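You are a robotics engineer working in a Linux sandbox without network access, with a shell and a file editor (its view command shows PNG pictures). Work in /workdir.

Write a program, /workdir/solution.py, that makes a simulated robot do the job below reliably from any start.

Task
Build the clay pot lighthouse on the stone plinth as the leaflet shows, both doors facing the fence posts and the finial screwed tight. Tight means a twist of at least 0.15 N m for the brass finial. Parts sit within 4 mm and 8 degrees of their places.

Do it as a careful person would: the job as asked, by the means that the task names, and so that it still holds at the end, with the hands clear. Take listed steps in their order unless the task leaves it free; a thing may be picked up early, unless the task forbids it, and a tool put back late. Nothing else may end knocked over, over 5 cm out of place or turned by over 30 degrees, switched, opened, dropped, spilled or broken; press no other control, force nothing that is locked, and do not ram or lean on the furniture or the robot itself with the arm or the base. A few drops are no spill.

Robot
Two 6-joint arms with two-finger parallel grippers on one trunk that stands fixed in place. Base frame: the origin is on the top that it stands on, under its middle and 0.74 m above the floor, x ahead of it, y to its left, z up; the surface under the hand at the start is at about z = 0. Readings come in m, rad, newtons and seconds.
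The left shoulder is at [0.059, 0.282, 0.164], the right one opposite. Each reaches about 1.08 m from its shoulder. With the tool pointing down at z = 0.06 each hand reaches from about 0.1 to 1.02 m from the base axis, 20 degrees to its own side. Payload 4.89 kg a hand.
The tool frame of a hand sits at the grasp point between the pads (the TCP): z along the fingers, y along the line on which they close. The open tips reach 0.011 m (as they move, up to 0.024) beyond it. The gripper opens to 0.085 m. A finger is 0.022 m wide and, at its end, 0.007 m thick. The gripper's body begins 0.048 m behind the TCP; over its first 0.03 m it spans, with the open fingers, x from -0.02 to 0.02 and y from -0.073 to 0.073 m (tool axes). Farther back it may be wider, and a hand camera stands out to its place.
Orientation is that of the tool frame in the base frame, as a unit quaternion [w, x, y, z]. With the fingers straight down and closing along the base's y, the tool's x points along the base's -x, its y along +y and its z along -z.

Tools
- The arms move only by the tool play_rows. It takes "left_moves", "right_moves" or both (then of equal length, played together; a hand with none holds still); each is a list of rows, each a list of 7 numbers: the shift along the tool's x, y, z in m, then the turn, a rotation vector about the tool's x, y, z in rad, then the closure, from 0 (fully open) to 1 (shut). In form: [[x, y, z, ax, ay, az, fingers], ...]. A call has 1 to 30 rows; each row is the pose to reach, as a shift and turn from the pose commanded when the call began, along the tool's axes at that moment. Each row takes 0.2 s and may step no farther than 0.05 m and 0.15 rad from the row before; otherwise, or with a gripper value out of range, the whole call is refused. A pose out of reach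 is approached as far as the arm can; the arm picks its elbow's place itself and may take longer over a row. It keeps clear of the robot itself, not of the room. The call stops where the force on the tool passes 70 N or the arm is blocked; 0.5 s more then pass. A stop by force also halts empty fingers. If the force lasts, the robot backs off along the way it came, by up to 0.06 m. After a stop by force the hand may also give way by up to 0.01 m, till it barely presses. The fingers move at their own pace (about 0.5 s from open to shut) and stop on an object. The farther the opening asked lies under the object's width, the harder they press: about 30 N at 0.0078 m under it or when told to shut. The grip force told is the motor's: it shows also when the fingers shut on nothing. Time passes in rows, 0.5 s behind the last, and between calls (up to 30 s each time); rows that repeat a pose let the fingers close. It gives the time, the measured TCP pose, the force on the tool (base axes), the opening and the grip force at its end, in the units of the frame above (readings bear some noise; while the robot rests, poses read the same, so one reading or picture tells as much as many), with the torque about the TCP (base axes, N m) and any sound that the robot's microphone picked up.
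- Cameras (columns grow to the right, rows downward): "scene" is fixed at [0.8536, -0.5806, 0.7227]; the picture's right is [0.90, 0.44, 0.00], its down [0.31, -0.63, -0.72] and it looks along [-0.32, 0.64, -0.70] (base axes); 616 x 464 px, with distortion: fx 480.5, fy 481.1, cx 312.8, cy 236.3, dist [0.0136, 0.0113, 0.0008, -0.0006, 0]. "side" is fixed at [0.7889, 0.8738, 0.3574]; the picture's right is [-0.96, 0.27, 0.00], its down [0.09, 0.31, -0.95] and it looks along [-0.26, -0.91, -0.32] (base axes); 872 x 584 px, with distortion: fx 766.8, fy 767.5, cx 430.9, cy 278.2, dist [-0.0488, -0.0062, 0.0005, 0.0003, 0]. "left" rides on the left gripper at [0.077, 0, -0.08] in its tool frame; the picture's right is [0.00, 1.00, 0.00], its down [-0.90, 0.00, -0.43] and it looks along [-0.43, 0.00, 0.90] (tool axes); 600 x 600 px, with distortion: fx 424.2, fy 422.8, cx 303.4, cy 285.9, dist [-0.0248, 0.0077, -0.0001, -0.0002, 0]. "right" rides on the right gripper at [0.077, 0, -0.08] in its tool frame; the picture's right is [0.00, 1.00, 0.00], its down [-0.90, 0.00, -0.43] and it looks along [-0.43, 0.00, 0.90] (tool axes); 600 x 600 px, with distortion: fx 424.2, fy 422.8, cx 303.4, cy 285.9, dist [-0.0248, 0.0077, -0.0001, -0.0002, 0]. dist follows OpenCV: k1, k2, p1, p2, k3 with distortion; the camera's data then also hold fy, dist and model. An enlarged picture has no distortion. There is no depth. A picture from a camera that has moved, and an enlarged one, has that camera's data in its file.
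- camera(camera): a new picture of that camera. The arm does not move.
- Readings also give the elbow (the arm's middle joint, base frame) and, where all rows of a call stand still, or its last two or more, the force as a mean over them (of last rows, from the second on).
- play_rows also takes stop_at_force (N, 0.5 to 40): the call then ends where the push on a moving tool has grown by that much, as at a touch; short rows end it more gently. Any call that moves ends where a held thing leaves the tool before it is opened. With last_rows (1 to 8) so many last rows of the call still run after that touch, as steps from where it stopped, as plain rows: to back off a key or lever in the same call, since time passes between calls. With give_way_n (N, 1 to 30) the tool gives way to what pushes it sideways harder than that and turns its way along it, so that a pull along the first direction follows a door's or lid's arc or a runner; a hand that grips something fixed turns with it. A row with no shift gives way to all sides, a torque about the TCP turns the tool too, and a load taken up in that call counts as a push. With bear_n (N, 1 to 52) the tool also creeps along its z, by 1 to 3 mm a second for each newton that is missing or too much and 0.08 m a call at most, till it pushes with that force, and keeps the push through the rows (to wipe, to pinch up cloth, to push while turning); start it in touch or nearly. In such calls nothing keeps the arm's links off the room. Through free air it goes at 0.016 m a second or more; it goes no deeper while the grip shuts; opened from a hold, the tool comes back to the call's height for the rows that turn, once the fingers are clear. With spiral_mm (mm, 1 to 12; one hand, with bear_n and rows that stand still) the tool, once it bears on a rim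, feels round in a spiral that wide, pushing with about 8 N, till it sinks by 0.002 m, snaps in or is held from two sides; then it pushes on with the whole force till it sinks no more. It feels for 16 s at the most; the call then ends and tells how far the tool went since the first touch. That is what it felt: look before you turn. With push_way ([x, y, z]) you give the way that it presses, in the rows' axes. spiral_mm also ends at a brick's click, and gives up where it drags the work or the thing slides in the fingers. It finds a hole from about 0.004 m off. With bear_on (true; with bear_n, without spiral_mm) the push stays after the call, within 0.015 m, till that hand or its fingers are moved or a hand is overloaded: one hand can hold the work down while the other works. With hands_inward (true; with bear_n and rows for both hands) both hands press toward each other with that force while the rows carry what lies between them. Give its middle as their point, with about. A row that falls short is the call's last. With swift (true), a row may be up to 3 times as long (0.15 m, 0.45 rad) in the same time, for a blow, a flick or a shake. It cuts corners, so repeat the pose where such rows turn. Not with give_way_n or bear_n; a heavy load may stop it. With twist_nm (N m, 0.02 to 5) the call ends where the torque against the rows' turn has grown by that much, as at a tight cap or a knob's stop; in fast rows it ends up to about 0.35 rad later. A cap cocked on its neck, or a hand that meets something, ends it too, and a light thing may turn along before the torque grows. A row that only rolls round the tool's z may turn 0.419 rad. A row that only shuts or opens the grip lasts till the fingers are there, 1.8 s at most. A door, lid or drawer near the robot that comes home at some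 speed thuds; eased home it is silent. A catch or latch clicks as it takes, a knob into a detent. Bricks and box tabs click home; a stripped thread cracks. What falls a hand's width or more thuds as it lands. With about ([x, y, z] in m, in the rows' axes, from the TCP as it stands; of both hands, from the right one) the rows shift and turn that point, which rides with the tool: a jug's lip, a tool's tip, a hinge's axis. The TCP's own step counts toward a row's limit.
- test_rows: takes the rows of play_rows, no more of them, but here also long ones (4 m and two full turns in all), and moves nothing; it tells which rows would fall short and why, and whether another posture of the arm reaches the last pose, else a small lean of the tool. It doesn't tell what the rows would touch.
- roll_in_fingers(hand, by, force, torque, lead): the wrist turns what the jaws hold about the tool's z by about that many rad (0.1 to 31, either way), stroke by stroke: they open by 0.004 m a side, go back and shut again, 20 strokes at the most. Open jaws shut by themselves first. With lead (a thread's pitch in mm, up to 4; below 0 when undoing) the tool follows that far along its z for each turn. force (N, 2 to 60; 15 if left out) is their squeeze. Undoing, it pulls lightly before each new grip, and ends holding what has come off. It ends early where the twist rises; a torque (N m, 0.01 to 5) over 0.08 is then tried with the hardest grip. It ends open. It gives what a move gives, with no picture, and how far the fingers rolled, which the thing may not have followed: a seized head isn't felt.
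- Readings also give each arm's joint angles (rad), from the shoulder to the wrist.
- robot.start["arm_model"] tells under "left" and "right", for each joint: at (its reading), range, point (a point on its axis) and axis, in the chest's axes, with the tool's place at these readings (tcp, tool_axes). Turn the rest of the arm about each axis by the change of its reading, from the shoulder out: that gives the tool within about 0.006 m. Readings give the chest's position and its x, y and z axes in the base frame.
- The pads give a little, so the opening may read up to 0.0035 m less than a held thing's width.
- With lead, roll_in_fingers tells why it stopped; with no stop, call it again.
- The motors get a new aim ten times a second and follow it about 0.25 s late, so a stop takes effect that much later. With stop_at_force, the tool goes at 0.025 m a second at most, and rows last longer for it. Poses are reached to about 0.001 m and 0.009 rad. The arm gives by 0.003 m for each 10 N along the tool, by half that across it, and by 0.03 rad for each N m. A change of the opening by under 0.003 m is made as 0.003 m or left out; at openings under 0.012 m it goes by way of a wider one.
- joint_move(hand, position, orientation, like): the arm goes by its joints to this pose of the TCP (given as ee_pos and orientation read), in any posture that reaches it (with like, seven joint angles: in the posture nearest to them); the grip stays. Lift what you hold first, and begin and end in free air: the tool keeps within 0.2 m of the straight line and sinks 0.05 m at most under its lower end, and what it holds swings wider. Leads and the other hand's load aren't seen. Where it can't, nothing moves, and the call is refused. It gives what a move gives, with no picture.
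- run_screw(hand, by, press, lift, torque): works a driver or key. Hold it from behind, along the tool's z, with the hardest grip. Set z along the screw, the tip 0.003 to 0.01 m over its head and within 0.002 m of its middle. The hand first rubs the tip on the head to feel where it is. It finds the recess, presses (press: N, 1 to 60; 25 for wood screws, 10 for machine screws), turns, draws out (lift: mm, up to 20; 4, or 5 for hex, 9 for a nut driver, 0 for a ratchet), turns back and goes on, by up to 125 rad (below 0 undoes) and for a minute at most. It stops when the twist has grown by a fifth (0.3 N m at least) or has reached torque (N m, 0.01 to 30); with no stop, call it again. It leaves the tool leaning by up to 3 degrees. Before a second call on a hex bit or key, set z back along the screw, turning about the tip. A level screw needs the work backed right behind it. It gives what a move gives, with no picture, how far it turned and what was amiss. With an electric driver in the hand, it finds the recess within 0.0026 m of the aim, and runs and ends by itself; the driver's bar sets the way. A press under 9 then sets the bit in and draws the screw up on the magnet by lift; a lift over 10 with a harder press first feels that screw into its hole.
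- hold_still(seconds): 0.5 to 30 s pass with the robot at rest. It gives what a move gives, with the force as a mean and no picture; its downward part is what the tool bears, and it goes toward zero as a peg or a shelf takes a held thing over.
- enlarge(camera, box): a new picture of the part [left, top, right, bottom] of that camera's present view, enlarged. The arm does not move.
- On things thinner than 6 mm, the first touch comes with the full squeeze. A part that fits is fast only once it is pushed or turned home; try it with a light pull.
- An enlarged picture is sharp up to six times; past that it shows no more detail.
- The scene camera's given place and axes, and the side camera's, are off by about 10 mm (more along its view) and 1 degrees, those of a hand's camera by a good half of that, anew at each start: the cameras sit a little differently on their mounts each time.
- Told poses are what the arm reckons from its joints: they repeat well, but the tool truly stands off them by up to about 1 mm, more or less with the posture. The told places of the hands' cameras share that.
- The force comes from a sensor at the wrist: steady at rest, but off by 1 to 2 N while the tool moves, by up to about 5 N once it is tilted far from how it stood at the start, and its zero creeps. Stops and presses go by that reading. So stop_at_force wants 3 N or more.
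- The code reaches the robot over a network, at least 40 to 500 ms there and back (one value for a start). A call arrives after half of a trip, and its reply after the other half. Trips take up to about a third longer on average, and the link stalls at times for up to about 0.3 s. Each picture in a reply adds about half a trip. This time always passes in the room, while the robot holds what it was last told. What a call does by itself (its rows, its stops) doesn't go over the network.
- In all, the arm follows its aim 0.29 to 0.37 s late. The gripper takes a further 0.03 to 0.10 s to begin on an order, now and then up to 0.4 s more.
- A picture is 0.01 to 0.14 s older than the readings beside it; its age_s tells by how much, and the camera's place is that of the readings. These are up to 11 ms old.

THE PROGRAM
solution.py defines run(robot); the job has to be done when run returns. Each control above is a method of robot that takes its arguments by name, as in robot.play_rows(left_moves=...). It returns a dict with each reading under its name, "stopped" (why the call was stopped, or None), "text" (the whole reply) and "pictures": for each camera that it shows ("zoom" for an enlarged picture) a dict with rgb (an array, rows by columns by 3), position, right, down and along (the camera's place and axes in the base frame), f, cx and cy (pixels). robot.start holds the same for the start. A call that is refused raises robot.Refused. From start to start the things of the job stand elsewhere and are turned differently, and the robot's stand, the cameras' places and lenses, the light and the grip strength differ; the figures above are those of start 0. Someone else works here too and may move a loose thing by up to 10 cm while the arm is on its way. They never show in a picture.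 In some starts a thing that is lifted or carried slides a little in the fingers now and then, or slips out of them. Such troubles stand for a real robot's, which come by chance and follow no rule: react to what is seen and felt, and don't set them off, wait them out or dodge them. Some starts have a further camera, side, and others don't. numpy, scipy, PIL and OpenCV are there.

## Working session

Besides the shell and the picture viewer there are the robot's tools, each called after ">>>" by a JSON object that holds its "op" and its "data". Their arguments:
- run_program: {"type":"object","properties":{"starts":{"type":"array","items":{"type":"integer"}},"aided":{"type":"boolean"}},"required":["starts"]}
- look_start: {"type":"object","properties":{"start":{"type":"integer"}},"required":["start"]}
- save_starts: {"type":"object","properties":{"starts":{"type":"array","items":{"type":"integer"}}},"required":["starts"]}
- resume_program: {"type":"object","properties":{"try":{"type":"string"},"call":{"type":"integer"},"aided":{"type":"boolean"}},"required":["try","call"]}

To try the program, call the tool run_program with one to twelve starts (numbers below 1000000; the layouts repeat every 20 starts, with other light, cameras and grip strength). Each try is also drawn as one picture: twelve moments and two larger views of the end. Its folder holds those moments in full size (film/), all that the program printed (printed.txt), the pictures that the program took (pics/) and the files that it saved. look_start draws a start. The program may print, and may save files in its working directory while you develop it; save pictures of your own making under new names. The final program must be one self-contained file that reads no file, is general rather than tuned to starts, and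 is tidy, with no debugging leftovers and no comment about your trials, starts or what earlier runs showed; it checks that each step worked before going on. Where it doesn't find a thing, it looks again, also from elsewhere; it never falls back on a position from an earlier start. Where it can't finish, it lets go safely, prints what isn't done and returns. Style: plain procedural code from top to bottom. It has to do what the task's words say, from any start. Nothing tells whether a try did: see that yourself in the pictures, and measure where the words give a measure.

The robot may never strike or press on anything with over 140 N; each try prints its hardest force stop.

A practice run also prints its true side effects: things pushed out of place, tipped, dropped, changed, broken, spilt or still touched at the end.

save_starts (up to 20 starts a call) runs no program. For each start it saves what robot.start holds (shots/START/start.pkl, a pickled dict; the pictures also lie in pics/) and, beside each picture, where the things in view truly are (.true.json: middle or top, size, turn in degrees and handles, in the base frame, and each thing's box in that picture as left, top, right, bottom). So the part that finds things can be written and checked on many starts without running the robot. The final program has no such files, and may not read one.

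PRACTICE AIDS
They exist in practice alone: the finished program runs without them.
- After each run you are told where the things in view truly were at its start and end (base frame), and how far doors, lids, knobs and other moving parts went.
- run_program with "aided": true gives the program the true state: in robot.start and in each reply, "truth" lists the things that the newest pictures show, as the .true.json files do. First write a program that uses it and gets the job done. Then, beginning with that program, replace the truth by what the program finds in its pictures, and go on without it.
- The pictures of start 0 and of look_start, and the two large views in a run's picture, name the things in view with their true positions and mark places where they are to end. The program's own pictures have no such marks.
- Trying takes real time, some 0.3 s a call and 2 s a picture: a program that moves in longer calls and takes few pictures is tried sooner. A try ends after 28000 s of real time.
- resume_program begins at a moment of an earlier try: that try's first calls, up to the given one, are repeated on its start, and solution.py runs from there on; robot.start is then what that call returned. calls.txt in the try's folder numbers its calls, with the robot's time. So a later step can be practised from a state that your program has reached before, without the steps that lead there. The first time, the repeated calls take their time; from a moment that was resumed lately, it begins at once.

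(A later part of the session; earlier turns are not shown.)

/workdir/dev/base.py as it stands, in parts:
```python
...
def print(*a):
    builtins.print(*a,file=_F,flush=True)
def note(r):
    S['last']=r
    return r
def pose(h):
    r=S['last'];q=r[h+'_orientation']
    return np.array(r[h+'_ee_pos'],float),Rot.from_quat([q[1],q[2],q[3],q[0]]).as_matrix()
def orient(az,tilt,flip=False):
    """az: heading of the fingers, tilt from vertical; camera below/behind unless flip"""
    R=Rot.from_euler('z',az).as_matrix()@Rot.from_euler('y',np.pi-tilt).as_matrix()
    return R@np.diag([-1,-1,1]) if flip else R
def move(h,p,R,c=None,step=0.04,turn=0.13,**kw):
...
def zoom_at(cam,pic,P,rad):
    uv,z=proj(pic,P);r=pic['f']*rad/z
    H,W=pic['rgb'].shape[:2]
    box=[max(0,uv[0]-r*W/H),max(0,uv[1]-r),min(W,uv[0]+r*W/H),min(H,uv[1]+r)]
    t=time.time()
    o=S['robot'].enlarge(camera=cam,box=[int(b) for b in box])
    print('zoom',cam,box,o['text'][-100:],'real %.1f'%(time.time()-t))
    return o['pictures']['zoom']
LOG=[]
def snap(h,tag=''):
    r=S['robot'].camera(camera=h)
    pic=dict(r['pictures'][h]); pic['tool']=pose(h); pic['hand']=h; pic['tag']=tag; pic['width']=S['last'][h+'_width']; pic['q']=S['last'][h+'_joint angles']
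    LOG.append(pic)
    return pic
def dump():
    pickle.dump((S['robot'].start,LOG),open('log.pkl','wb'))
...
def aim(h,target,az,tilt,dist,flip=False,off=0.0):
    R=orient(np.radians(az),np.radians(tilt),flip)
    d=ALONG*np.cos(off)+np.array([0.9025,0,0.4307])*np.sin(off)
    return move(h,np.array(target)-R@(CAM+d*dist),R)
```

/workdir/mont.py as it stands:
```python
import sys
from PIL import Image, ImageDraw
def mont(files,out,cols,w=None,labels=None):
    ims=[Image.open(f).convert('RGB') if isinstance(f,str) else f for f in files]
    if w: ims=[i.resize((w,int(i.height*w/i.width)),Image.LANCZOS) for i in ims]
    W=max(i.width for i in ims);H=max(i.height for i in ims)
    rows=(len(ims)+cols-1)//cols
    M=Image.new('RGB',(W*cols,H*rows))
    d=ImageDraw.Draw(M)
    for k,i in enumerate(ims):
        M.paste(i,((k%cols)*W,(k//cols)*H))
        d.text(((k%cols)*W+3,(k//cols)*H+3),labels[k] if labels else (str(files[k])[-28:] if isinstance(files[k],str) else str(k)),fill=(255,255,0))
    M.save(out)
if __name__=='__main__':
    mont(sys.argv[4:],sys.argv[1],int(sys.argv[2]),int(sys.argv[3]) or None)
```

View /tmp/a.png

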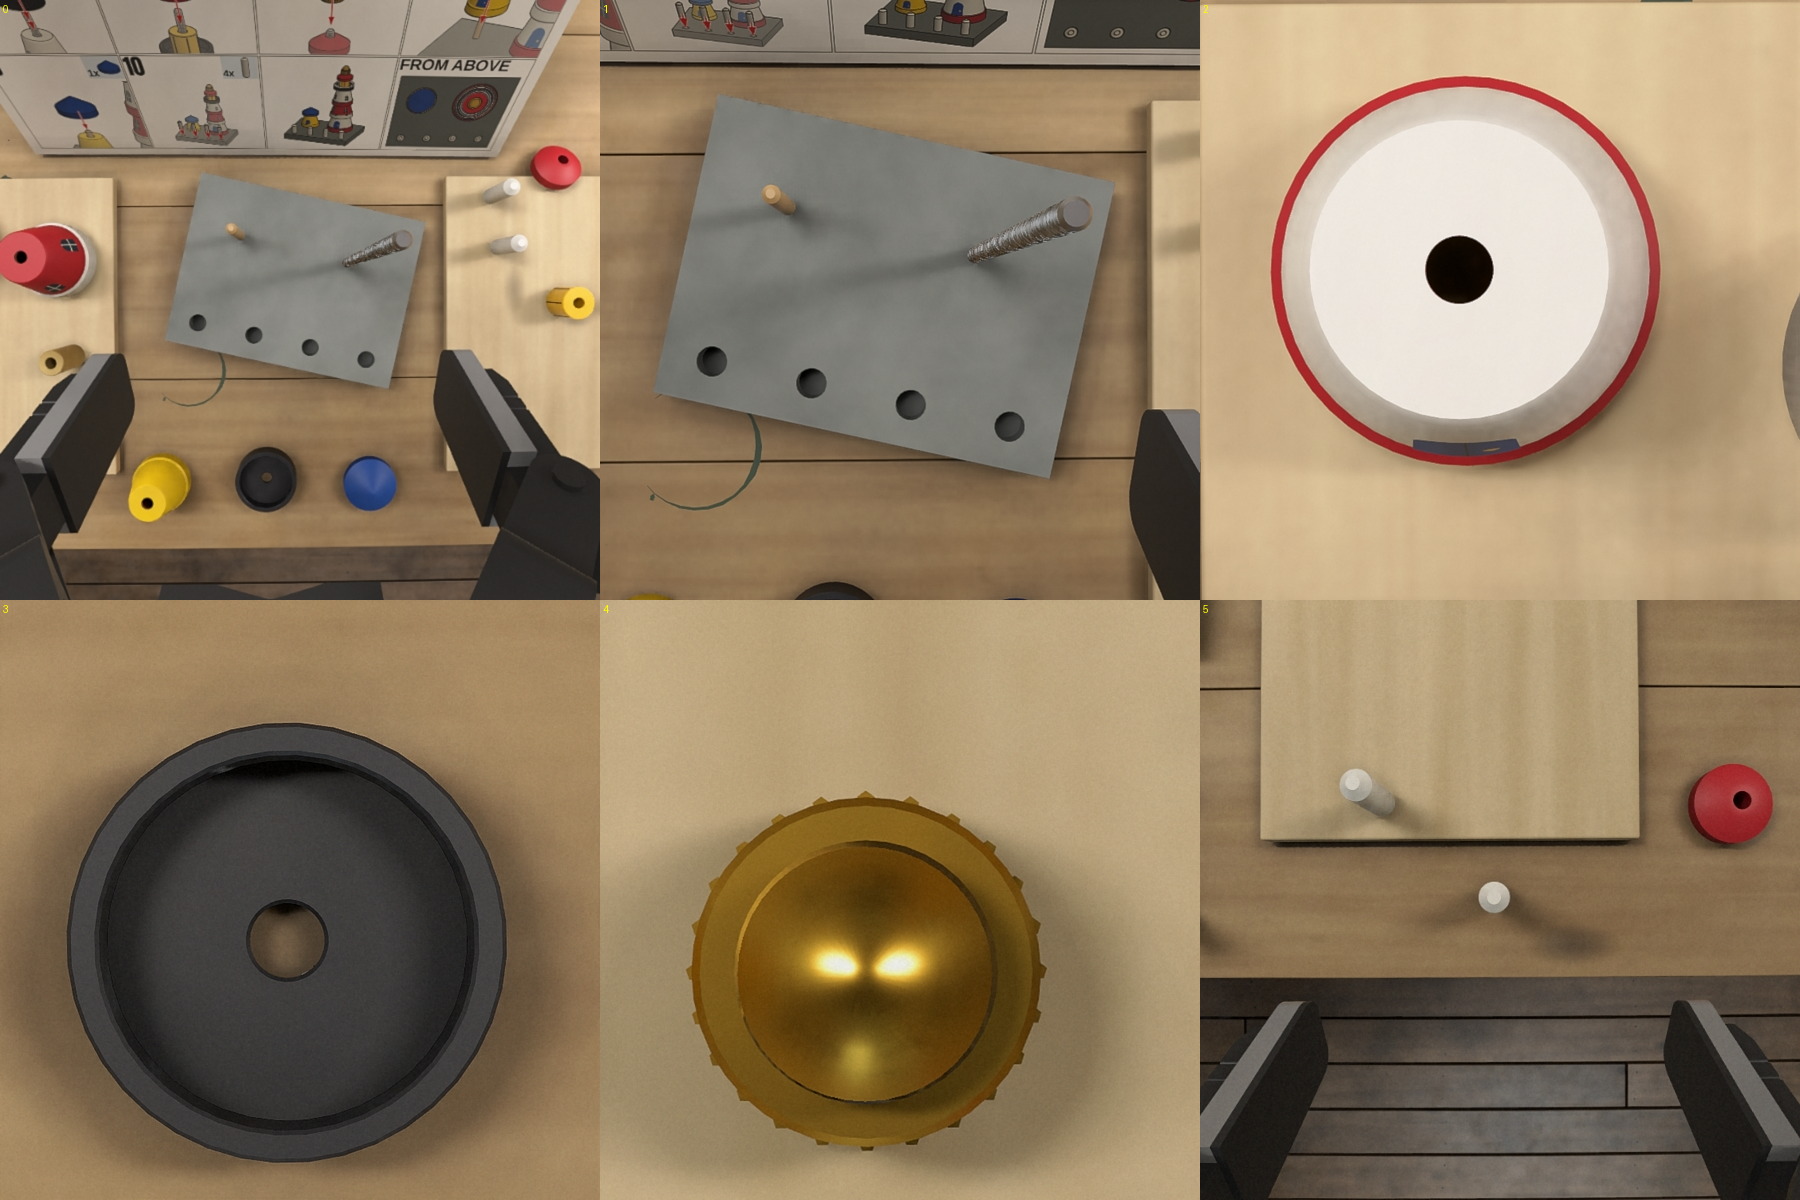

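```bash
cd /workdir; cat > dev/chroma.py <<'E'
import pickle,json,numpy as np,cv2,collections
D=collections.defaultdict(list)
for s in range(20):
    st=pickle.load(open(f'shots/{s}/start.pkl','rb'))
    for h in ('left','right'):
        img=st['pictures'][h]['rgb'].astype(np.float32)
        T=json.load(open(f'shots/{s}/pics/000_{h}.true.json'))['things']
        L=np.log(cv2.GaussianBlur(img,(0,0),0.8)+6)
        F=np.dstack([L[...,0]-L[...,1],L[...,1]-L[...,2],L.max(2)])
        top=F[:230].reshape(-1,3)
        m=(top[:,1]>0.1)&(top[:,1]<0.7)&(top[:,0]>-0.05)&(top[:,0]<0.45)&(top[:,2]>4.3)
        wood=np.median(top[m],0)
        D['wood'].append(wood)
        D['woodspread'].append(np.r_[np.percentile(top[m]-wood,[2,98],axis=0).T.ravel()])
        D['finger'].append(np.median(F[470:490,95:110].reshape(-1,3),0)-wood)
        for t in T:
            l,u,r,b=t['box']
            if l<2 or u<2 or r>597 or b>360: continue
            cx,cy=(l+r)/2,(u+b)/2; w=(r-l)*0.3; hh=(b-u)*0.3
            if t['name']=='fence post': w=hh=2
            px=F[int(cy-hh):int(cy+hh)+1,int(cx-w):int(cx+w)+1].reshape(-1,3)
            D[t['name']].append(np.median(px,0)-wood)
np.set_printoptions(precision=2,suppress=True,linewidth=150)
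for k,v in D.items():
    v=np.array(v); print('%-16s'%k,len(v),'min',v.min(0),'med',np.median(v,0),'max',v.max(0))
E
python3 dev/chroma.py; python3 mont.py /tmp/a.png 5 400 shots/{1,3,5,6,8,11,12,15,17,19}/pics/000_right.png shots/{1,3,6,8,12}/pics/000_left.png
```

```text
Traceback (most recent call last):
  File "/workdir/dev/chroma.py", line 17, in <module>
    l,u,r,b=t['box']
            ~^^^^^^^
KeyError: 'box'
```

View /tmp/a.png

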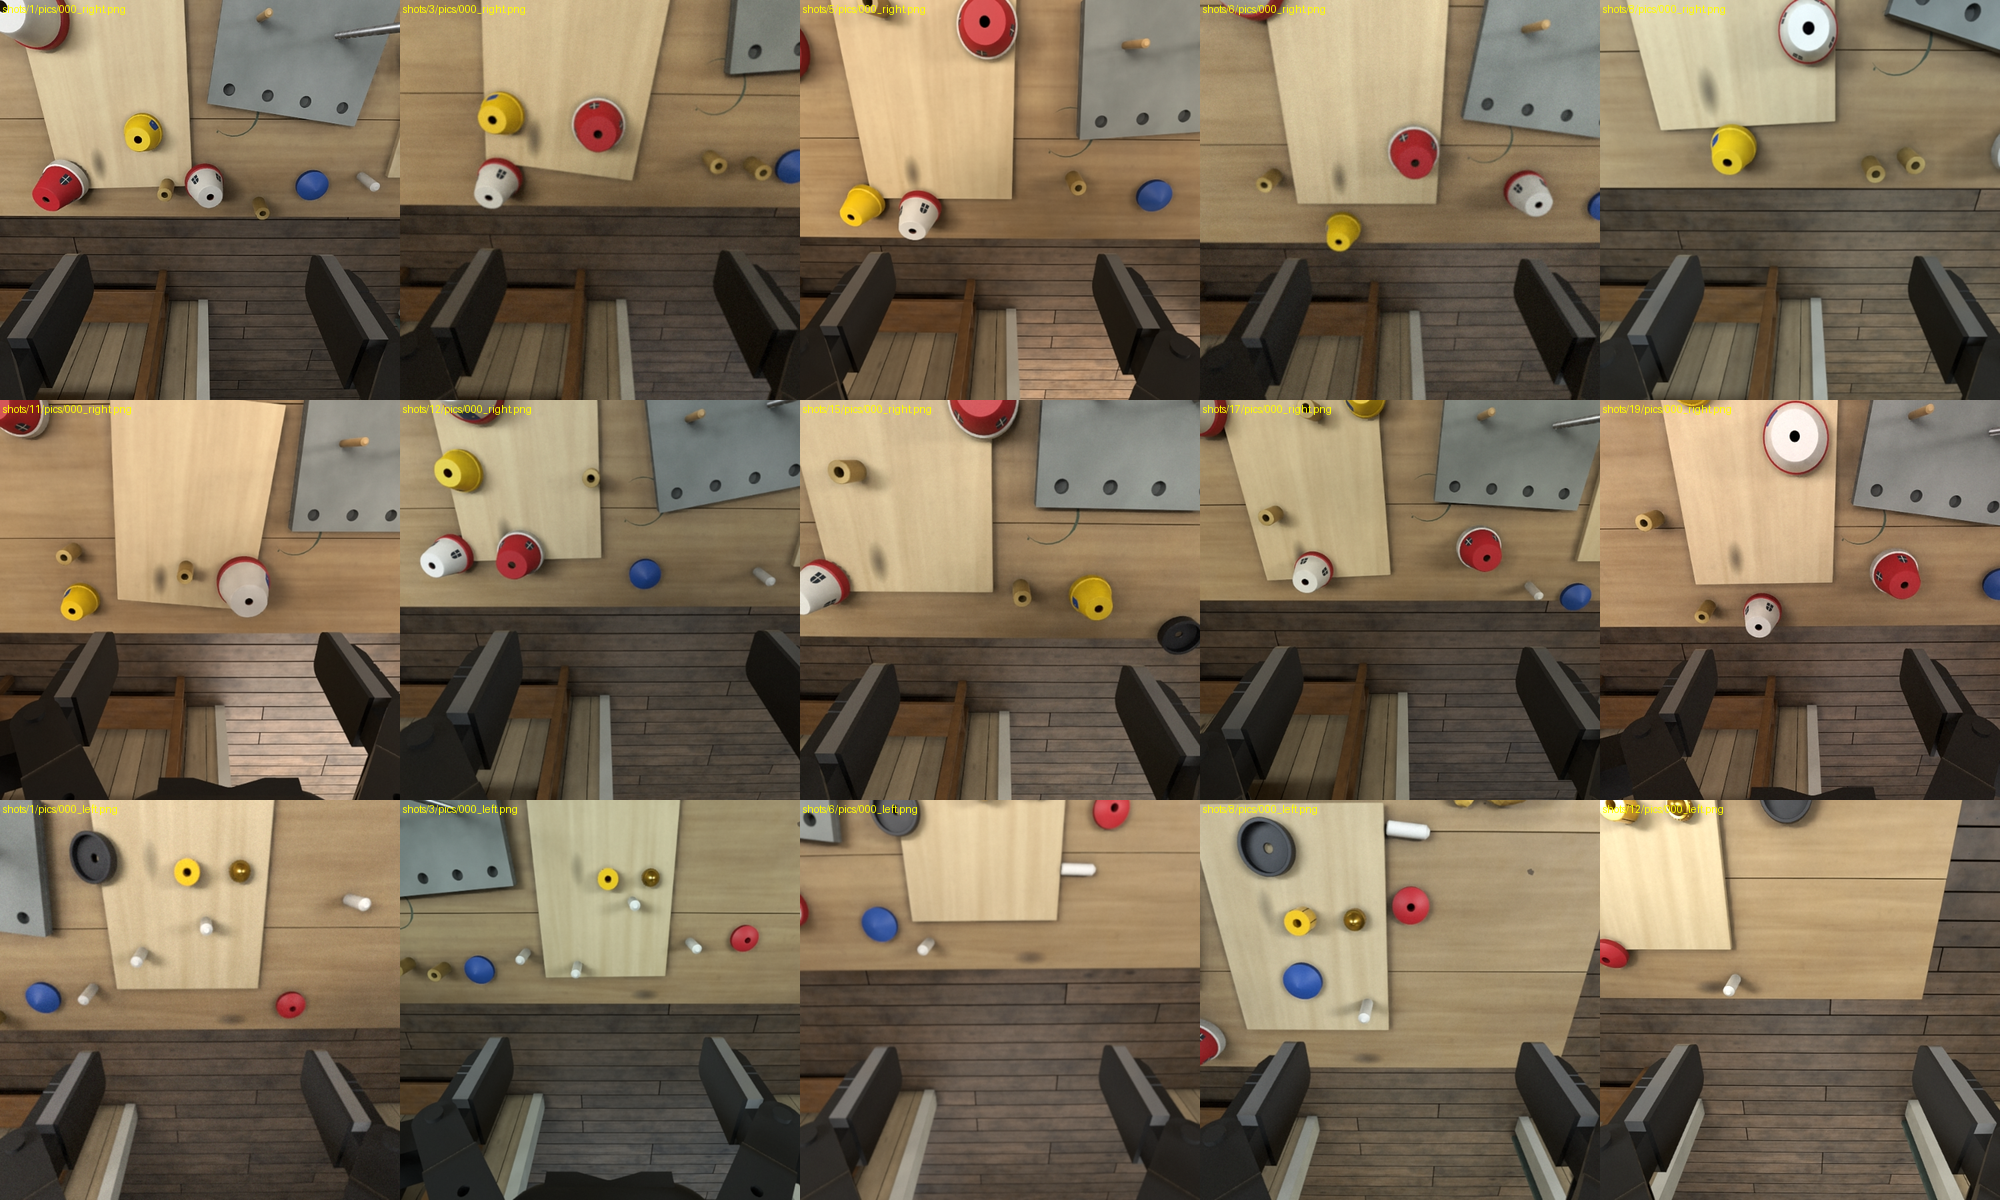

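```bash
cd /workdir; sed -i "s/            l,u,r,b=t\['box'\]/            if 'box' not in t: continue\n            l,u,r,b=t['box']/" dev/chroma.py; python3 dev/chroma.py; python3 - <<'E'
import pickle,numpy as np
from scipy.spatial.transform import Rotation as Rot
np.set_printoptions(precision=1,suppress=True,linewidth=150)
for s in range(20):
    st=pickle.load(open(f'shots/{s}/start.pkl','rb')); o=[]
    for h in ('left','right'):
        q=st[h+'_orientation'];R=Rot.from_quat([*q[1:],q[0]]).as_matrix();pic=st['pictures'][h]
        C=R.T@np.c_[pic['right'],pic['down'],pic['along']]
        N=np.array([[0,1,0],[-.9025,0,-.4307],[-.4307,0,.9025]]).T
        o+=[1000*R.T@(pic['position']-st[h+'_ee_pos']),np.degrees(Rot.from_matrix(N.T@C).as_rotvec()),pic['f'],pic['cx'],pic['cy']]
    print(s,*o,st['pictures']['scene']['rgb'].shape,round(st['pictures']['scene']['f']))
E
```

```text
wood             40 min [0.01 0.12 4.61] med [0.14 0.26 5.2 ] max [0.19 0.34 5.36]
woodspread       40 min [-0.15  0.02 -0.22  0.03 -0.78  0.07] med [-0.06  0.04 -0.06  0.06 -0.54  0.23] max [-0.02  0.12 -0.02  0.55 -0.25  0.6 ]
finger           40 min [-0.16 -0.26 -1.81] med [-0.06 -0.15 -1.52] max [ 0.2   0.17 -0.16]
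gallery saucer   13 min [-0.17 -0.29 -1.58] med [-0.14 -0.28 -1.26] max [-0.09 -0.24 -0.6 ]
lantern bead     15 min [-0.03  0.74  0.24] med [0.04 1.09 0.32] max [0.12 1.41 0.39]
lantern roof     12 min [ 0.9  -0.35 -0.02] med [ 0.92 -0.34  0.1 ] max [ 0.96 -0.3   0.15]
cottage roof     14 min [-0.59 -0.85 -0.44] med [-0.52 -0.79 -0.12] max [-0.45 -0.76  0.22]
fence post       54 min [-0.15 -0.25 -0.26] med [-0.1  -0.18  0.04] max [-0.04 -0.13  0.41]
brass finial     15 min [ 0.14  0.85 -0.53] med [ 0.16  0.93 -0.36] max [ 0.23  1.05 -0.25]
cane spacer      29 min [ 0.01  0.17 -0.62] med [ 0.08  0.3  -0.38] max [0.12 0.38 0.03]
red tower pot    12 min [ 0.85 -0.34 -0.3 ] med [ 1.09 -0.3  -0.08] max [ 1.21 -0.26  0.1 ]
small tower pot  15 min [-0.13 -0.22 -0.22] med [-0.09 -0.19  0.04] max [-0.08 -0.16  0.2 ]
cottage pot      14 min [-0.04  0.65 -0.1 ] med [0.05 1.32 0.16] max [0.09 1.59 0.37]
white tower pot  1 min [-0.07 -0.16 -0.07] med [-0.07 -0.16 -0.07] max [-0.07 -0.16 -0.07]
0 [ 76.7  -1.  -78.4] [ 0.  -0.1  0.1] 424.2 303.4 285.9 [ 77.2   0.2 -80.3] [0. 0. 0.] 424.2 303.4 285.9 (464, 616, 3) 480
1 [ 76.2  -1.  -77.9] [ 0.   0.  -0.1] 424.2 303.4 285.9 [ 77.2   0.7 -80.3] [ 0.   0.1 -0.1] 424.2 303.4 285.9 (464, 616, 3) 623
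2 [ 77.9  -0.6 -77.8] [-0.   0.1 -0. ] 424.2 303.4 285.9 [ 76.1   0.5 -80.5] [-0.1  0.1  0.1] 424.2 303.4 285.9 (464, 616, 3) 521
3 [ 76.4  -0.7 -78.7] [ 0.1 -0.  -0. ] 424.2 303.4 285.9 [ 77.3   0.5 -80.5] [ 0.2 -0.   0. ] 424.2 303.4 285.9 (464, 616, 3) 501
4 [ 76.9  -0.9 -78.2] [0. 0. 0.] 424.2 303.4 285.9 [ 77.1   0.4 -80.4] [0.  0.1 0. ] 424.2 303.4 285.9 (464, 616, 3) 507
5 [ 76.2  -0.2 -78.8] [0.  0.  0.1] 424.2 303.4 285.9 [ 77.4   0.  -80.5] [-0.  0.  0.] 424.2 303.4 285.9 (464, 616, 3) 506
6 [ 77.3   1.4 -77.9] [-0.1  0.  -0.1] 424.2 303.4 285.9 [ 76.7  -0.8 -80.8] [ 0.  0. -0.] 424.2 303.4 285.9 (464, 616, 3) 554
7 [ 77.9  -0.2 -78.2] [ 0.   0.  -0.1] 424.2 303.4 285.9 [ 76.5   0.1 -80.3] [ 0.1 -0.  -0.1] 424.2 303.4 285.9 (464, 616, 3) 543
8 [ 75.8   0.5 -78.1] [ 0.  -0.1 -0.1] 424.2 303.4 285.9 [ 77.6  -0.5 -80.6] [ 0.1 -0.  -0. ] 424.2 303.4 285.9 (464, 616, 3) 623
9 [ 76.7  -0.8 -78.5] [ 0.1 -0.   0.1] 424.2 303.4 285.9 [ 77.    0.7 -80.5] [0.  0.  0.1] 424.2 303.4 285.9 (464, 616, 3) 543
10 [ 77.7  -0.8 -78. ] [ 0.  -0.   0.1] 424.2 303.4 285.9 [ 76.5   0.6 -80.4] [ 0.  -0.   0.1] 424.2 303.4 285.9 (464, 616, 3) 623
11 [ 76.5   1.3 -77.6] [ 0.2 -0.1 -0. ] 424.2 303.4 285.9 [ 77.   -0.7 -80.6] [ 0.1 -0.1 -0.1] 424.2 303.4 285.9 (464, 616, 3) 623
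12 [ 77.8  -0.1 -78.6] [-0.  -0.1  0. ] 424.2 303.4 285.9 [ 78.8   0.1 -79.3] [-0.  -0.1  0.1] 424.2 303.4 285.9 (464, 616, 3) 465
13 [ 76.3   0.7 -78.5] [ 0.  -0.1 -0.1] 424.2 303.4 285.9 [ 77.   -0.6 -80.4] [-0.  -0.1 -0.1] 424.2 303.4 285.9 (464, 616, 3) 589
14 [ 74.6   0.9 -74.3] [ 0.1 -0.1 -0. ] 424.2 303.4 285.9 [ 77.5  -0.5 -80.6] [ 0.1 -0.1  0. ] 424.2 303.4 285.9 (464, 616, 3) 623
15 [ 75.8  -0.1 -78.5] [ 0.1 -0.   0. ] 424.2 303.4 285.9 [ 77.3   0.1 -80.5] [ 0.1  0.  -0. ] 424.2 303.4 285.9 (464, 616, 3) 584
16 [ 77.7   1.1 -78.1] [-0.  -0.2  0.1] 424.2 303.4 285.9 [ 76.5  -0.5 -80.7] [ 0.  -0.1  0.1] 424.2 303.4 285.9 (464, 616, 3) 571
17 [ 76.7  -0.9 -78.1] [-0.1  0.   0. ] 424.2 303.4 285.9 [ 77.2   0.3 -80.6] [-0.1  0.  -0. ] 424.2 303.4 285.9 (464, 616, 3) 512
18 [ 78.2  -0.2 -78.3] [-0.  0.  0.] 424.2 303.4 285.9 [ 76.4  -0.1 -80.5] [-0.   0.   0.1] 424.2 303.4 285.9 (464, 616, 3) 623
19 [ 76.2   0.7 -78.2] [ 0.1 -0.1 -0.1] 424.2 303.4 285.9 [ 77.6  -0.2 -80.5] [ 0.  -0.1 -0.1] 424.2 303.4 285.9 (464, 616, 3) 595
```

```bash
cd /workdir; python3 - <<'E'
import pickle,numpy as np
from scipy.spatial.transform import Rotation as Rot
np.set_printoptions(precision=2,suppress=True,linewidth=150)
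N=np.array([[0,1,0],[-.9025,0,-.4307],[-.4307,0,.9025]]).T
for f in ('runs/005_start4','runs/005_start16'):
    st,L=pickle.load(open(f+'/log.pkl','rb'))
    for pic in L:
        p,R=pic['tool'];C=np.c_[pic['right'],pic['down'],pic['along']]
        Rt=C@N.T
        print(pic['hand'],1000*Rt.T@(pic['position']-p),np.degrees(Rot.from_matrix(R.T@Rt).as_rotvec()),pic['age_s'])
E
```

```text
right [ 77.09   0.83 -80.36] [ 0.03  0.03 -0.02] 0.031
right [ 76.45   0.04 -80.46] [-0.09 -0.06  0.04] 0.038
right [ 76.49   0.35 -80.77] [-0.1  -0.01 -0.04] 0.034
right [ 76.54   0.57 -80.85] [-0.04  0.02  0.03] 0.019
right [ 77.55   0.61 -80.37] [-0.04  0.09 -0.08] 0.034
left [ 76.69  -0.51 -78.26] [0.01 0.07 0.03] 0.023
left [ 76.37  -0.29 -78.1 ] [-0.01  0.17 -0.07] 0.041
left [ 75.72  -0.67 -78.51] [-0.07  0.11 -0.09] 0.044
left [ 77.11  -0.87 -78.24] [-0.04  0.09  0.  ] 0.03
left [ 77.89  -0.32 -78.23] [-0.07 -0.02 -0.14] 0.042
right [ 76.54  -0.8  -80.61] [0.03 0.11 0.14] 0.04
right [ 77.21  -0.59 -80.24] [0.06 0.11 0.12] 0.028
right [ 77.46  -1.25 -80.33] [-0.01 -0.06  0.13] 0.032
right [ 76.7   -1.15 -80.13] [0.07 0.16 0.05] 0.019
right [ 76.4    0.02 -80.58] [-0.11 -0.07 -0.  ] 0.039
left [ 77.03   0.95 -77.98] [ 0.14 -0.01  0.23] 0.024
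left [ 77.99  -0.82 -78.25] [ 0.03 -0.08  0.09] 0.036
left [ 77.3   -0.37 -77.91] [-0.08 -0.04  0.14] 0.04
left [ 78.57  -0.02 -78.66] [0.04 0.01 0.04] 0.018
left [ 76.65   0.61 -77.82] [ 0.06 -0.03  0.13] 0.018
```

```bash
cd /workdir; cat > dev/vis0.py <<'E'
import numpy as np, cv2
from scipy.spatial.transform import Rotation as Rot
np.set_printoptions(precision=2,suppress=True,linewidth=170)
def unit(v): return v/np.maximum(np.linalg.norm(v,axis=-1,keepdims=True),1e-12)
def mkview(pic):
    img=pic['rgb']; f=pic['f']
    if 'dist' in pic:
        K=np.array([[f,0,pic['cx']],[0,pic['fy'],pic['cy']],[0,0,1]]); K2=K.copy(); K2[1,1]=f
        mx,my=cv2.initUndistortRectifyMap(K,np.array(pic['dist'],float),None,K2,img.shape[1::-1],cv2.CV_32FC1)
        img=cv2.remap(img,mx,my,cv2.INTER_CUBIC,borderMode=cv2.BORDER_REPLICATE)
    R=Rot.from_matrix(np.c_[pic['right'],pic['down'],pic['along']]).as_matrix()
    return dict(rgb=img,img=cv2.GaussianBlur(img.astype(np.float32),(0,0),0.7),R=R,p=np.array(pic['position'],float),f=f,c=np.array([pic['cx'],pic['cy']]),pic=pic)
def project(v,X):
    Y=(X-v['p'])@v['R']
    return v['c']+v['f']*Y[...,:2]/Y[...,2:],Y[...,2]
def cast(prof,o,d):
    r0,z0=prof[:-1].T; dr,dz=np.diff(prof,axis=0).T; dz=np.where(abs(dz)<1e-5,1e-5,dz)
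    k=dr/dz; e=r0+k*(o[2]-z0); g=k*d[:,2:]
    a=(d[:,:2]**2).sum(1)[:,None]-g*g; b=(d[:,:2]@o[:2])[:,None]-e*g; c=o[:2]@o[:2]-e*e
    with np.errstate(all='ignore'):
        t=(-b+np.array([-1,1])[:,None,None]*np.sqrt(b*b-a*c))/a
        w=(o[2]+t*d[:,2:]-z0)/dz
        t=np.where((w>=0)&(w<=1)&(t>0),t,np.inf).min(0)
    return t.min(1),np.where(np.isfinite(t.min(1)),t.argmin(1),-1)
def rev_samples(prof,eye,n=48,m=10):
    """(i,w,alpha,is_circle)"""
    out=[]
    al=np.arange(n)*2*np.pi/n
    for i in range(len(prof)):
        if prof[i,0]>1e-4: out.append(np.c_[np.full(n,i),np.zeros(n),al,np.ones(n)])
    for i in range(len(prof)-1):
        (r0,z0),(r1,z1)=prof[i:i+2]
        if z1-z0<2e-3: continue
        cs=(r0+(r1-r0)/(z1-z0)*(eye[2]-z0))/np.hypot(*eye[:2])
        if abs(cs)<0.98:
            for s in(-1,1): out.append(np.c_[np.full(m,i),(np.arange(m)+.5)/m,np.full(m,np.arctan2(eye[1],eye[0])+s*np.arccos(cs)),np.zeros(m)])
    return np.vstack(out)
def rev_points(prof,S):
    i=S[:,0].astype(int); j=np.minimum(i+1,len(prof)-1); w=S[:,1:2]; rz=prof[i]*(1-w)+prof[j]*w
    c,s=np.cos(S[:,2]),np.sin(S[:,2]); d=prof[j]-prof[i]
    X=np.c_[rz[:,0]*c,rz[:,0]*s,rz[:,1]]
    T=np.where(S[:,3:]>0,np.c_[-s,c,0*c],unit(np.c_[d[:,0]*c,d[:,0]*s,d[:,1]]))
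    return X,T
def search(v,uv,n,reach,thr=3):
    s=np.arange(-reach-1,reach+1.01,0.5)
    P=(uv[:,None]+s[None,:,None]*n[:,None]).astype(np.float32)
    t=n[:,None,::-1]*np.array([1,-1],np.float32)
    C=sum(cv2.remap(v['img'],(P+k*t).astype(np.float32),None,cv2.INTER_CUBIC) for k in(-1,0,1))/3
    G=np.linalg.norm(C[:,2:]-C[:,:-2],axis=2); s=s[1:-1]
    pk=(G[:,1:-1]>=G[:,:-2])&(G[:,1:-1]>G[:,2:])
    sc=np.where(pk,np.sqrt(G[:,1:-1])*np.exp(-0.5*(s[1:-1]/reach*1.5)**2),0)
    k=sc.argmax(1)+1; r=np.arange(len(k)); a,b,c=G[r,k-1],G[r,k],G[r,k+1]
    off=s[k]+0.25*(a-c)/np.minimum(a-2*b+c,-1e-6)
    H,W=v['img'].shape[:2]
    ok=(sc.max(1)>0)&(b>thr)&(uv>4).all(1)&(uv<[W-5,H-5]).all(1)
    return off,ok,b
E
cat > dev/profile.py <<'E'
import sys,pickle
sys.path.insert(0,'/workdir/dev');sys.path.insert(0,'/workdir')
from vis0 import *
from scipy.optimize import least_squares
from mont import mont
from PIL import Image
L=[p for s in(2,7,9) for p in pickle.load(open(f'runs/006_start{s}/log.pkl','rb'))[1]]
PR={'white tower pot':[(38,0),(38,13),(36,14.5),(23,66),(5,66),(5,60)],
'red tower pot':[(33,0),(33,11),(31,12.5),(20,55),(5,55),(5,50)],
'cottage pot':[(26,0),(26,9),(24,10.5),(16,42),(5,42),(5,37)],
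'cane spacer':[(10.5,0),(10.5,35.3),(9.8,36),(5,36),(5,20)],
'gallery saucer':[(27.5,0),(27.5,13),(23.5,14),(23.5,4),(5,4),(5,0)],
'lantern bead':[(14,0),(14,25.5),(13.3,26),(5,26),(5,10)],
'lantern roof':[(21,0),(21,7),(5,16),(5,5)],
'cottage roof':[(24,0),(24,8),(0,24)],
'fence post':[(7,0),(7,39),(3,44),(0,44)],
'brass finial':[(12,0),(12,11.5),(8.3,12.5),(8.3,17),(4,23),(0,24)]}
ims=[]
for name,pr in PR.items():
    prof=np.array(pr)/1000; prof0=prof.copy()
    V=[mkview(p) for p in L if p['tag']['name']==name and 'dist' not in p]
    P=[]
    for v in V:   # coarse: slide the model over the gradient picture
        t=v['pic']['tag']; p=np.array([*t['centre'][:2],t['foot_top_z'][0]])
        S=rev_samples(prof,v['p']-p); X,T=rev_points(prof,S); d=X-(v['p']-p); tt,_=cast(prof,v['p']-p,unit(d)); X=X[tt>np.linalg.norm(d,axis=1)-4e-4]
        uv,z=project(v,X+p); I=np.log(cv2.GaussianBlur(v['img'],(0,0),2.5)+15); I=np.dstack([I[...,0]-I[...,1],I[...,1]-I[...,2],I.mean(2)*.5])
        G=np.sqrt(np.sqrt((cv2.Sobel(I,-1,1,0)**2+cv2.Sobel(I,-1,0,1)**2).sum(2)))
        lo=uv.min(0); q=(uv-lo).astype(int); K=np.zeros(q.max(0)[::-1]+1,np.float32); K[q[:,1],q[:,0]]=1
        M=cv2.matchTemplate(G.astype(np.float32),K,cv2.TM_CCORR); sh=np.array(np.unravel_index(M.argmax(),M.shape)[::-1])-lo
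        P.append(p+v['R'][:,:2]@sh*z.mean()/v['f'])
    P=np.array(P); P0=P.copy()
    for reach in (12,8,8,5,5,3,3):
        Ms=[]
        for v,p in zip(V,P):
            S=rev_samples(prof,v['p']-p,72,20); X,T=rev_points(prof,S); d=X-(v['p']-p); tt,_=cast(prof,v['p']-p,unit(d)); ok=tt>np.linalg.norm(d,axis=1)-2e-4
            if v['pic']['hand']!='side': ok&=(S[:,0]>0)&(S[:,0]<len(prof)-1)
            S,X,T=S[ok],X[ok],T[ok]
            uv,_=project(v,X+p); t=unit(project(v,X+p+T*1e-4)[0]-uv); n=t[:,::-1]*[1,-1]
            off,ok,g=search(v,uv,n,reach,4); Ms.append((S[ok],(uv+n*off[:,None])[ok],n[ok]))
        def res(x):
            pf=x[:prof.size].reshape(-1,2); PP=x[prof.size:].reshape(-1,3)
            r=[((project(v,rev_points(pf,S)[0]+p)[0]-m)*n).sum(1) for v,p,(S,m,n) in zip(V,PP,Ms)]
            return np.concatenate(r)
        def allres(x):
            pf=x[:prof.size].reshape(-1,2); r=res(x); r=np.sign(r)*np.sqrt(np.log1p((r/(reach/5))**2))
            return np.r_[r,(pf-prof0).ravel()/(0.001 if reach<10 else 1e-5),(pf[0]-prof0[0])/1e-6,(pf[pf[:,0]==0,0] if 0 else []),pf[-1,0]*(prof0[-1,0]==0)/1e-6,(x[prof.size:]-P0.ravel())/0.006]
        x=least_squares(allres,np.r_[prof.ravel(),P.ravel()],x_scale=1e-3,diff_step=None,max_nfev=30).x
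        prof=x[:prof.size].reshape(-1,2); P=x[prof.size:].reshape(-1,3)
    print(name,[tuple(map(float,np.round(a*1000,2))) for a in prof],'med res %.2f'%np.median(abs(res(x))))
    for v,p,(S,m,n) in list(zip(V,P,Ms))[:1]:
        im=v['rgb'].copy(); uv,_=project(v,rev_points(prof,S)[0]+p)
        for a in uv: cv2.circle(im,tuple(np.round(a).astype(int)),1,(0,255,0),-1)
        c=uv.mean(0).astype(int); im=np.pad(im,((300,300),(300,300),(0,0)))[c[1]+75:c[1]+525,c[0]+100:c[0]+500]
        ims.append(Image.fromarray(im))
mont(ims,'/tmp/a.png',5)
E
mv dev/profile.py dev/fitprof.py; python3 dev/fitprof.py
```

```text
white tower pot [(38.0, -0.0), (37.25, 15.48), (36.07, 13.87), (22.63, 65.48), (5.13, 65.47), (5.0, 60.0)] med res 0.24
red tower pot [(33.0, 0.0), (32.29, 12.21), (31.2, 10.99), (19.51, 53.87), (5.11, 53.85), (5.0, 50.0)] med res 0.23
cottage pot [(26.0, 0.0), (25.43, 9.0), (23.94, 10.55), (15.1, 40.97), (5.12, 40.97), (4.85, 36.64)] med res 0.18
cane spacer [(10.5, 0.0), (10.49, 34.94), (9.88, 35.54), (5.16, 35.55), (5.0, 20.0)] med res 0.11
gallery saucer [(27.5, 0.0), (27.52, 13.11), (23.98, 13.64), (23.4, 4.52), (4.85, 4.08), (5.0, -0.64)] med res 0.22
lantern bead [(14.0, 0.0), (13.45, 24.87), (13.4, 25.76), (4.48, 25.37), (5.0, 10.0)] med res 0.37
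lantern roof [(21.0, -0.0), (20.98, 7.98), (4.73, 15.99), (5.0, 5.0)] med res 0.24
cottage roof [(24.0, -0.0), (23.97, 7.95), (0.0, 24.68)] med res 0.20
fence post [(7.0, 0.0), (7.02, 38.57), (3.01, 42.6), (0.0, 44.0)] med res 0.14
brass finial [(12.0, -0.0), (12.04, 12.2), (9.06, 12.83), (8.54, 17.83), (3.93, 22.73), (0.0, 24.0)] med res 0.38
```

View /tmp/a.png

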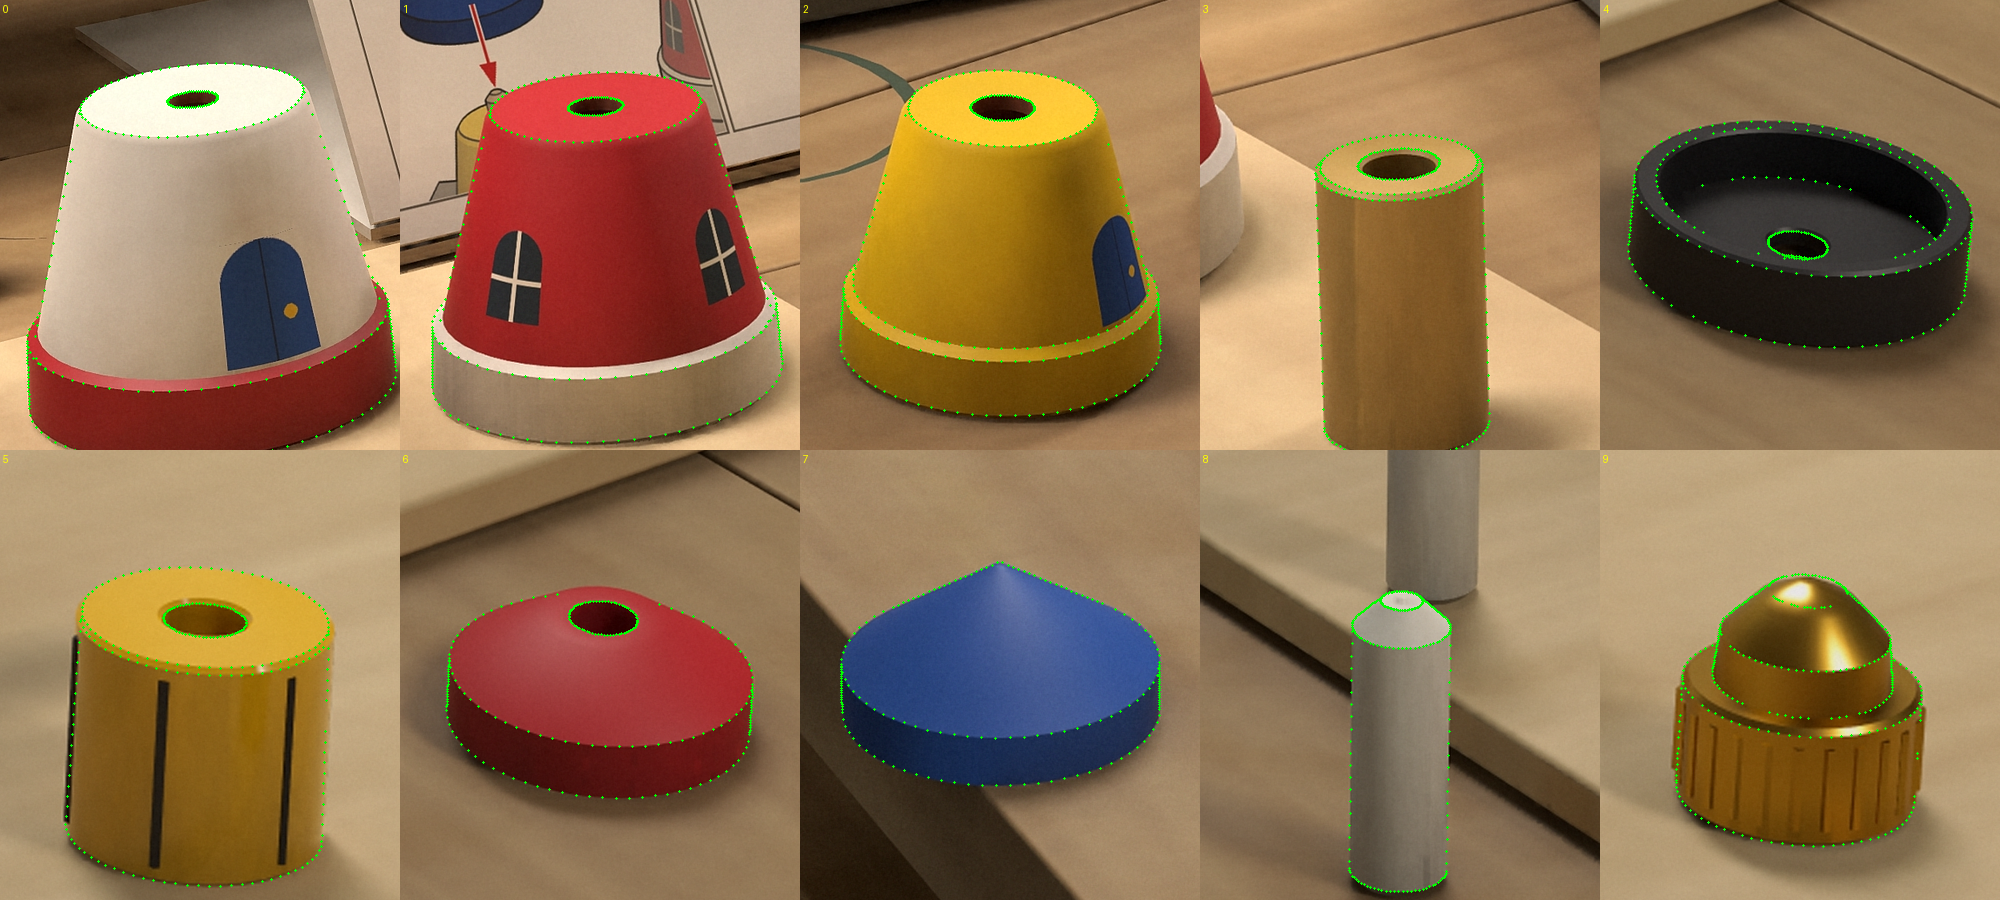

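```bash
cd /workdir; cat >> dev/base.py <<'E'
def reach(w): return 0.011+np.sqrt(0.0575**2-(w/2-0.0055)**2)-0.044
def clo(w): return float(np.clip(1-w/0.085,0,1))
E
cat dev/base.py > solution.py; cat >> solution.py <<'E'
def run(robot):
    S['robot']=robot; note(robot.start)
    side=robot.start['pictures']['side']
    T=robot.start['truth']
    print(side['position'])
    move('left',[0.40,0.62,0.40],orient(0,0))
    def show(cam,pic,c,rad,t):
        z=dict(zoom_at(cam,pic,c,rad)); z['tag']=t; z['hand']=cam; LOG.append(z)
    t=[t for t in T if t['name']=='small tower pot'][0]; c=np.array(t['centre'])
    show('side',side,c,0.05,t)
    aim('right',c,0,-25,0.36); aim('right',c,0,-25,0.24); show('right',snap('right',t),c,0.045,t)
    p,R=pose('right'); move('right',[p[0],p[1],0.33],R)
    move('right',[0.40,-0.62,0.40],orient(0,0))
    h='left'
    for name in ('brass finial','lantern roof','lantern bead','cottage roof','gallery saucer'):
        t=[t for t in T if t['name']==name][0]; c=np.array(t['centre']); w=t['size'][0]
        R=orient(-np.pi/2 if name in('brass finial','lantern bead','cottage roof') else 0,0)
        if name=='cottage roof': R=orient(0.6,0)
        g=np.array([c[0],c[1],t['foot_top_z'][0]+0.0015+reach(w)])
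        move(h,[c[0],c[1],0.30],R,c=clo(w+0.016)); move(h,g+[0,0,0.04],R); move(h,g,R,stop_at_force=8)
        snap(h,t)
        move(h,g,R,c=clo(w-0.006)); move(h,g+[0,0,0.03],R); snap(h,t); move(h,[c[0],c[1],0.30],R)
        q=np.array([0.6,0.5,0.3]); R2=orient(np.radians(55),np.radians(80))
        move(h,q,orient(np.radians(55),0)); move(h,q,R2)
        show('side',side,q+R2[:,2]*0.02,0.045,t)
        move(h,q,orient(np.radians(55),0))
        move(h,[c[0],c[1],0.30],R); move(h,g+[0,0,0.01],R); r=move(h,g-[0,0,0.003],R,stop_at_force=5); print(r['text'][-600:])
        move(h,pose(h)[0],R,c=clo(w+0.012)); move(h,[c[0],c[1],0.30],R)
    dump()
E
```

```text
(no output)
```

>>> {"op": "run_program", "data": {"starts": [2], "aided": true}}

```text
start 2: the program ran to its end; ended at 172 s after 93 calls; force stops 0; side effects: none; picture: runs/007_start2/film.png
truly, at the start (base frame, m): stone plinth middle [0.446, 0.014, 0.112], turned 86.0 degrees; white tower pot middle [0.296, -0.309, 0.033], turned -159.0 degrees; cane spacer middle [0.56, -0.17, 0.027], turned 164.0 degrees; red tower pot middle [0.607, -0.333, 0.037], turned -85.0 degrees; cane spacer middle [0.608, -0.168, 0.027], turned -177.0 degrees; small tower pot middle [0.606, -0.02, 0.026], turned 47.0 degrees; gallery saucer middle [0.466, 0.421, 0.007], turned -39.0 degrees; lantern bead middle [0.48, 0.255, 0.022], turned 90.0 degrees; lantern roof middle [0.616, 0.4, 0.008], turned -92.0 degrees; cottage pot middle [0.449, -0.155, 0.03], turned -117.0 degrees; cottage roof middle [0.609, 0.081, 0.012], turned 40.0 degrees; fence post middle [0.67, 0.068, 0.022], turned -136.0 degrees; fence post middle [0.665, 0.274, 0.022], turned 112.0 degrees; fence post middle [0.678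, 0.103, 0.022], turned 161.0 degrees; fence post middle [0.616, 0.215, 0.031], turned -112.0 degrees; brass finial middle [0.48, 0.315, 0.021], turned 90.0 degrees
truly, at the end (base frame, m): stone plinth middle [0.446, 0.014, 0.112], turned 86.0 degrees; white tower pot middle [0.296, -0.309, 0.033], turned -159.0 degrees; cane spacer middle [0.56, -0.17, 0.027], turned 164.0 degrees; red tower pot middle [0.607, -0.333, 0.037], turned -85.0 degrees; cane spacer middle [0.608, -0.168, 0.027], turned -177.0 degrees; small tower pot middle [0.606, -0.02, 0.026], turned 47.0 degrees; gallery saucer middle [0.467, 0.422, 0.007], turned -43.0 degrees; lantern bead middle [0.481, 0.255, 0.022], turned 80.0 degrees; lantern roof middle [0.616, 0.401, 0.008], turned -98.0 degrees; cottage pot middle [0.449, -0.155, 0.03], turned -117.0 degrees; cottage roof middle [0.61, 0.08, 0.012], turned 40.0 degrees; fence post middle [0.67, 0.068, 0.022], turned -136.0 degrees; fence post middle [0.665, 0.274, 0.022], turned 112.0 degrees; fence post middle [0.678, 0.103, 0.022], turned 161.0 degrees; fence post middle [0.616, 0.215, 0.031], turned -112.0 degrees; brass finial middle [0.481, 0.316, 0.021], turned 90.0 degrees
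```

```bash
cd /workdir; python3 - <<'E'
import pickle,glob
from mont import mont
from PIL import Image
A=pickle.load(open('runs/007_start2/log.pkl','rb'))[1]
mont([Image.fromarray(p['rgb']) for p in A if p['hand']=='side'][1:]+[Image.fromarray(p['rgb']) for p in A if p['hand']=='left'][1::2],'/tmp/a.png',5,400)
E
grep -v zoom runs/007_start2/trace.txt | sed -n 7,36p | cut -c1-250 | sed 's/ q \[[^]]*\]//'
```

```text
move left 13 t 14.6 real 4.4 err [ 0.5 -0.1 -0.1] rot [ 0.0028  0.     -0.0028] F [-0.1, 0.4, 0.3] w 0.0405 0.1 None []
move left 6 t 16.5 real 2.1 err [-0.2    -0.2     0.4686] rot [-0.0028  0.      0.0113] F [-0.4, 0.6, 0.4] w 0.0405 0.1 None []
move left 2 t 18.9 real 3.3 err [ 0.1    -0.1    -0.3314] rot [-0.0028 -0.     -0.0071] F [0.4, -0.2, 0.7] w 0.0405 0.1 None []
move left 1 t 19.9 real 1.9 err [ 0.1    -0.1    -0.1314] rot [ 0.0028 -0.0028 -0.0028] F [0.5, 0.1, 0.6] w 0.0239 17.9 None []
move left 1 t 20.9 real 1.8 err [0.1    0.6    0.0686] rot [-0.0028  0.0057  0.0057] F [-0.7, -0.1, -0.6] w 0.0239 18.4 None []
move left 6 t 23.0 real 4.0 err [-1.1 -1.3  0.3] rot [ 0.0042  0.0014 -0.0028] F [0.0, 0.1, -0.9] w 0.0239 18.3 None []
move left 20 t 27.7 real 10.0 err [ 0.6  0.6 -0.2] rot [-0.0035 -0.0018  0.0032] F [0.3, -0.1, 0.0] w 0.0239 17.6 None []
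move left 11 t 30.7 real 6.4 err [-0.5 -0.3  0.1] rot [-0.001  -0.0076 -0.001 ] F [0.5, 2.9, 0.6] w 0.0239 18.0 None []
move left 11 t 33.7 real 5.6 err [-0.3  0.1  0.4] rot [0.0062 0.0055 0.0005] F [-0.2, 0.2, -0.7] w 0.0239 18.7 None []
move left 20 t 38.5 real 8.7 err [ 0.8  0.3 -0.3] rot [-0.0071  0.0042  0.0028] F [0.0, -0.2, -0.4] w 0.0239 17.9 None []
move left 7 t 40.6 real 4.9 err [0.     0.4    0.0686] rot [ 0.0057 -0.0057 -0.0071] F [-0.5, -0.2, 0.0] w 0.0239 18.0 None []
move left 1 t 42.0 real 3.0 err [0.9    0.6    2.6686] rot [-0.0042 -0.0014  0.0028] F [-0.1, 0.4, 1.3] w 0.0239 17.8 stopped in row 1 (left hand): the force on the tool changed by as much as was as
right_orientation: [-0.003, 0.002, 1.0, 0.002]
right_contact_force: [-0.2, 0.9, 0.0]
right_wrist_torque: [-0.13, -0.03, -0.03]
right_width: 0.0853
right_grasp_force: 0.1
right_joint angles: [-0.88, -0.274, 0.0, 1.667, 1.388, 1.573, -0.874]
right_elbow: [-0.008, -0.327, 0.573]
left joints allow a turn about the tool's z of: [1.396, -4.712]
chest position: [0.0, 0.0, 0.1638]
chest axes: [[1.0, 0.0, 0.0], [0.0, 1.0, 0.0], [0.0, 0.0, 1.0]]
stopped in row 1 (left hand): the force on the tool changed by as much as was asked; the commanded pose now lies on the row's line, as far along as the tool got
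move left 1 t 43.6 real 2.0 err [ 0.  -0.1 -0.1] rot [0.0099 0.0014 0.0028] F [0.2, 0.0, 0.3] w 0.036 0.1 None []
move left 7 t 45.7 real 3.1 err [-0.6  1.3  0.5] rot [-0.0071 -0.0014 -0.0071] F [0.0, 0.2, -0.3] w 0.036 0.1 None []
move left 13 t 49.0 real 3.9 err [-0.3  0.7 -0.8] rot [ 0.004 -0.002  0.006] F [-0.1, -0.3, 0.1] w 0.058 0.1 None []
move left 6 t 51.0 real 3.3 err [-1.1    -0.8    -0.0715] rot [-0.004  0.002 -0.004] F [0.0, 0.0, 0.4] w 0.058 0.1 None []
move left 1 t 53.3 real 2.9 err [0.5    0.     0.9285] rot [-0.002  0.    -0.004] F [-0.2, 0.0, 0.5] w 0.058 0.0 None []
move left 1 t 55.0 real 2.4 err [0.7    0.1    0.8285] rot [-0.     0.     0.006] F [0.3, 0.2, 3.3] w 0.042 18.1 None []
move left 1 t 56.0 real 2.5 err [-0.9     0.4    -0.9715] rot [ 0.     0.    -0.004] F [0.1, -0.1, -0.3] w 0.042 18.7 None []
```

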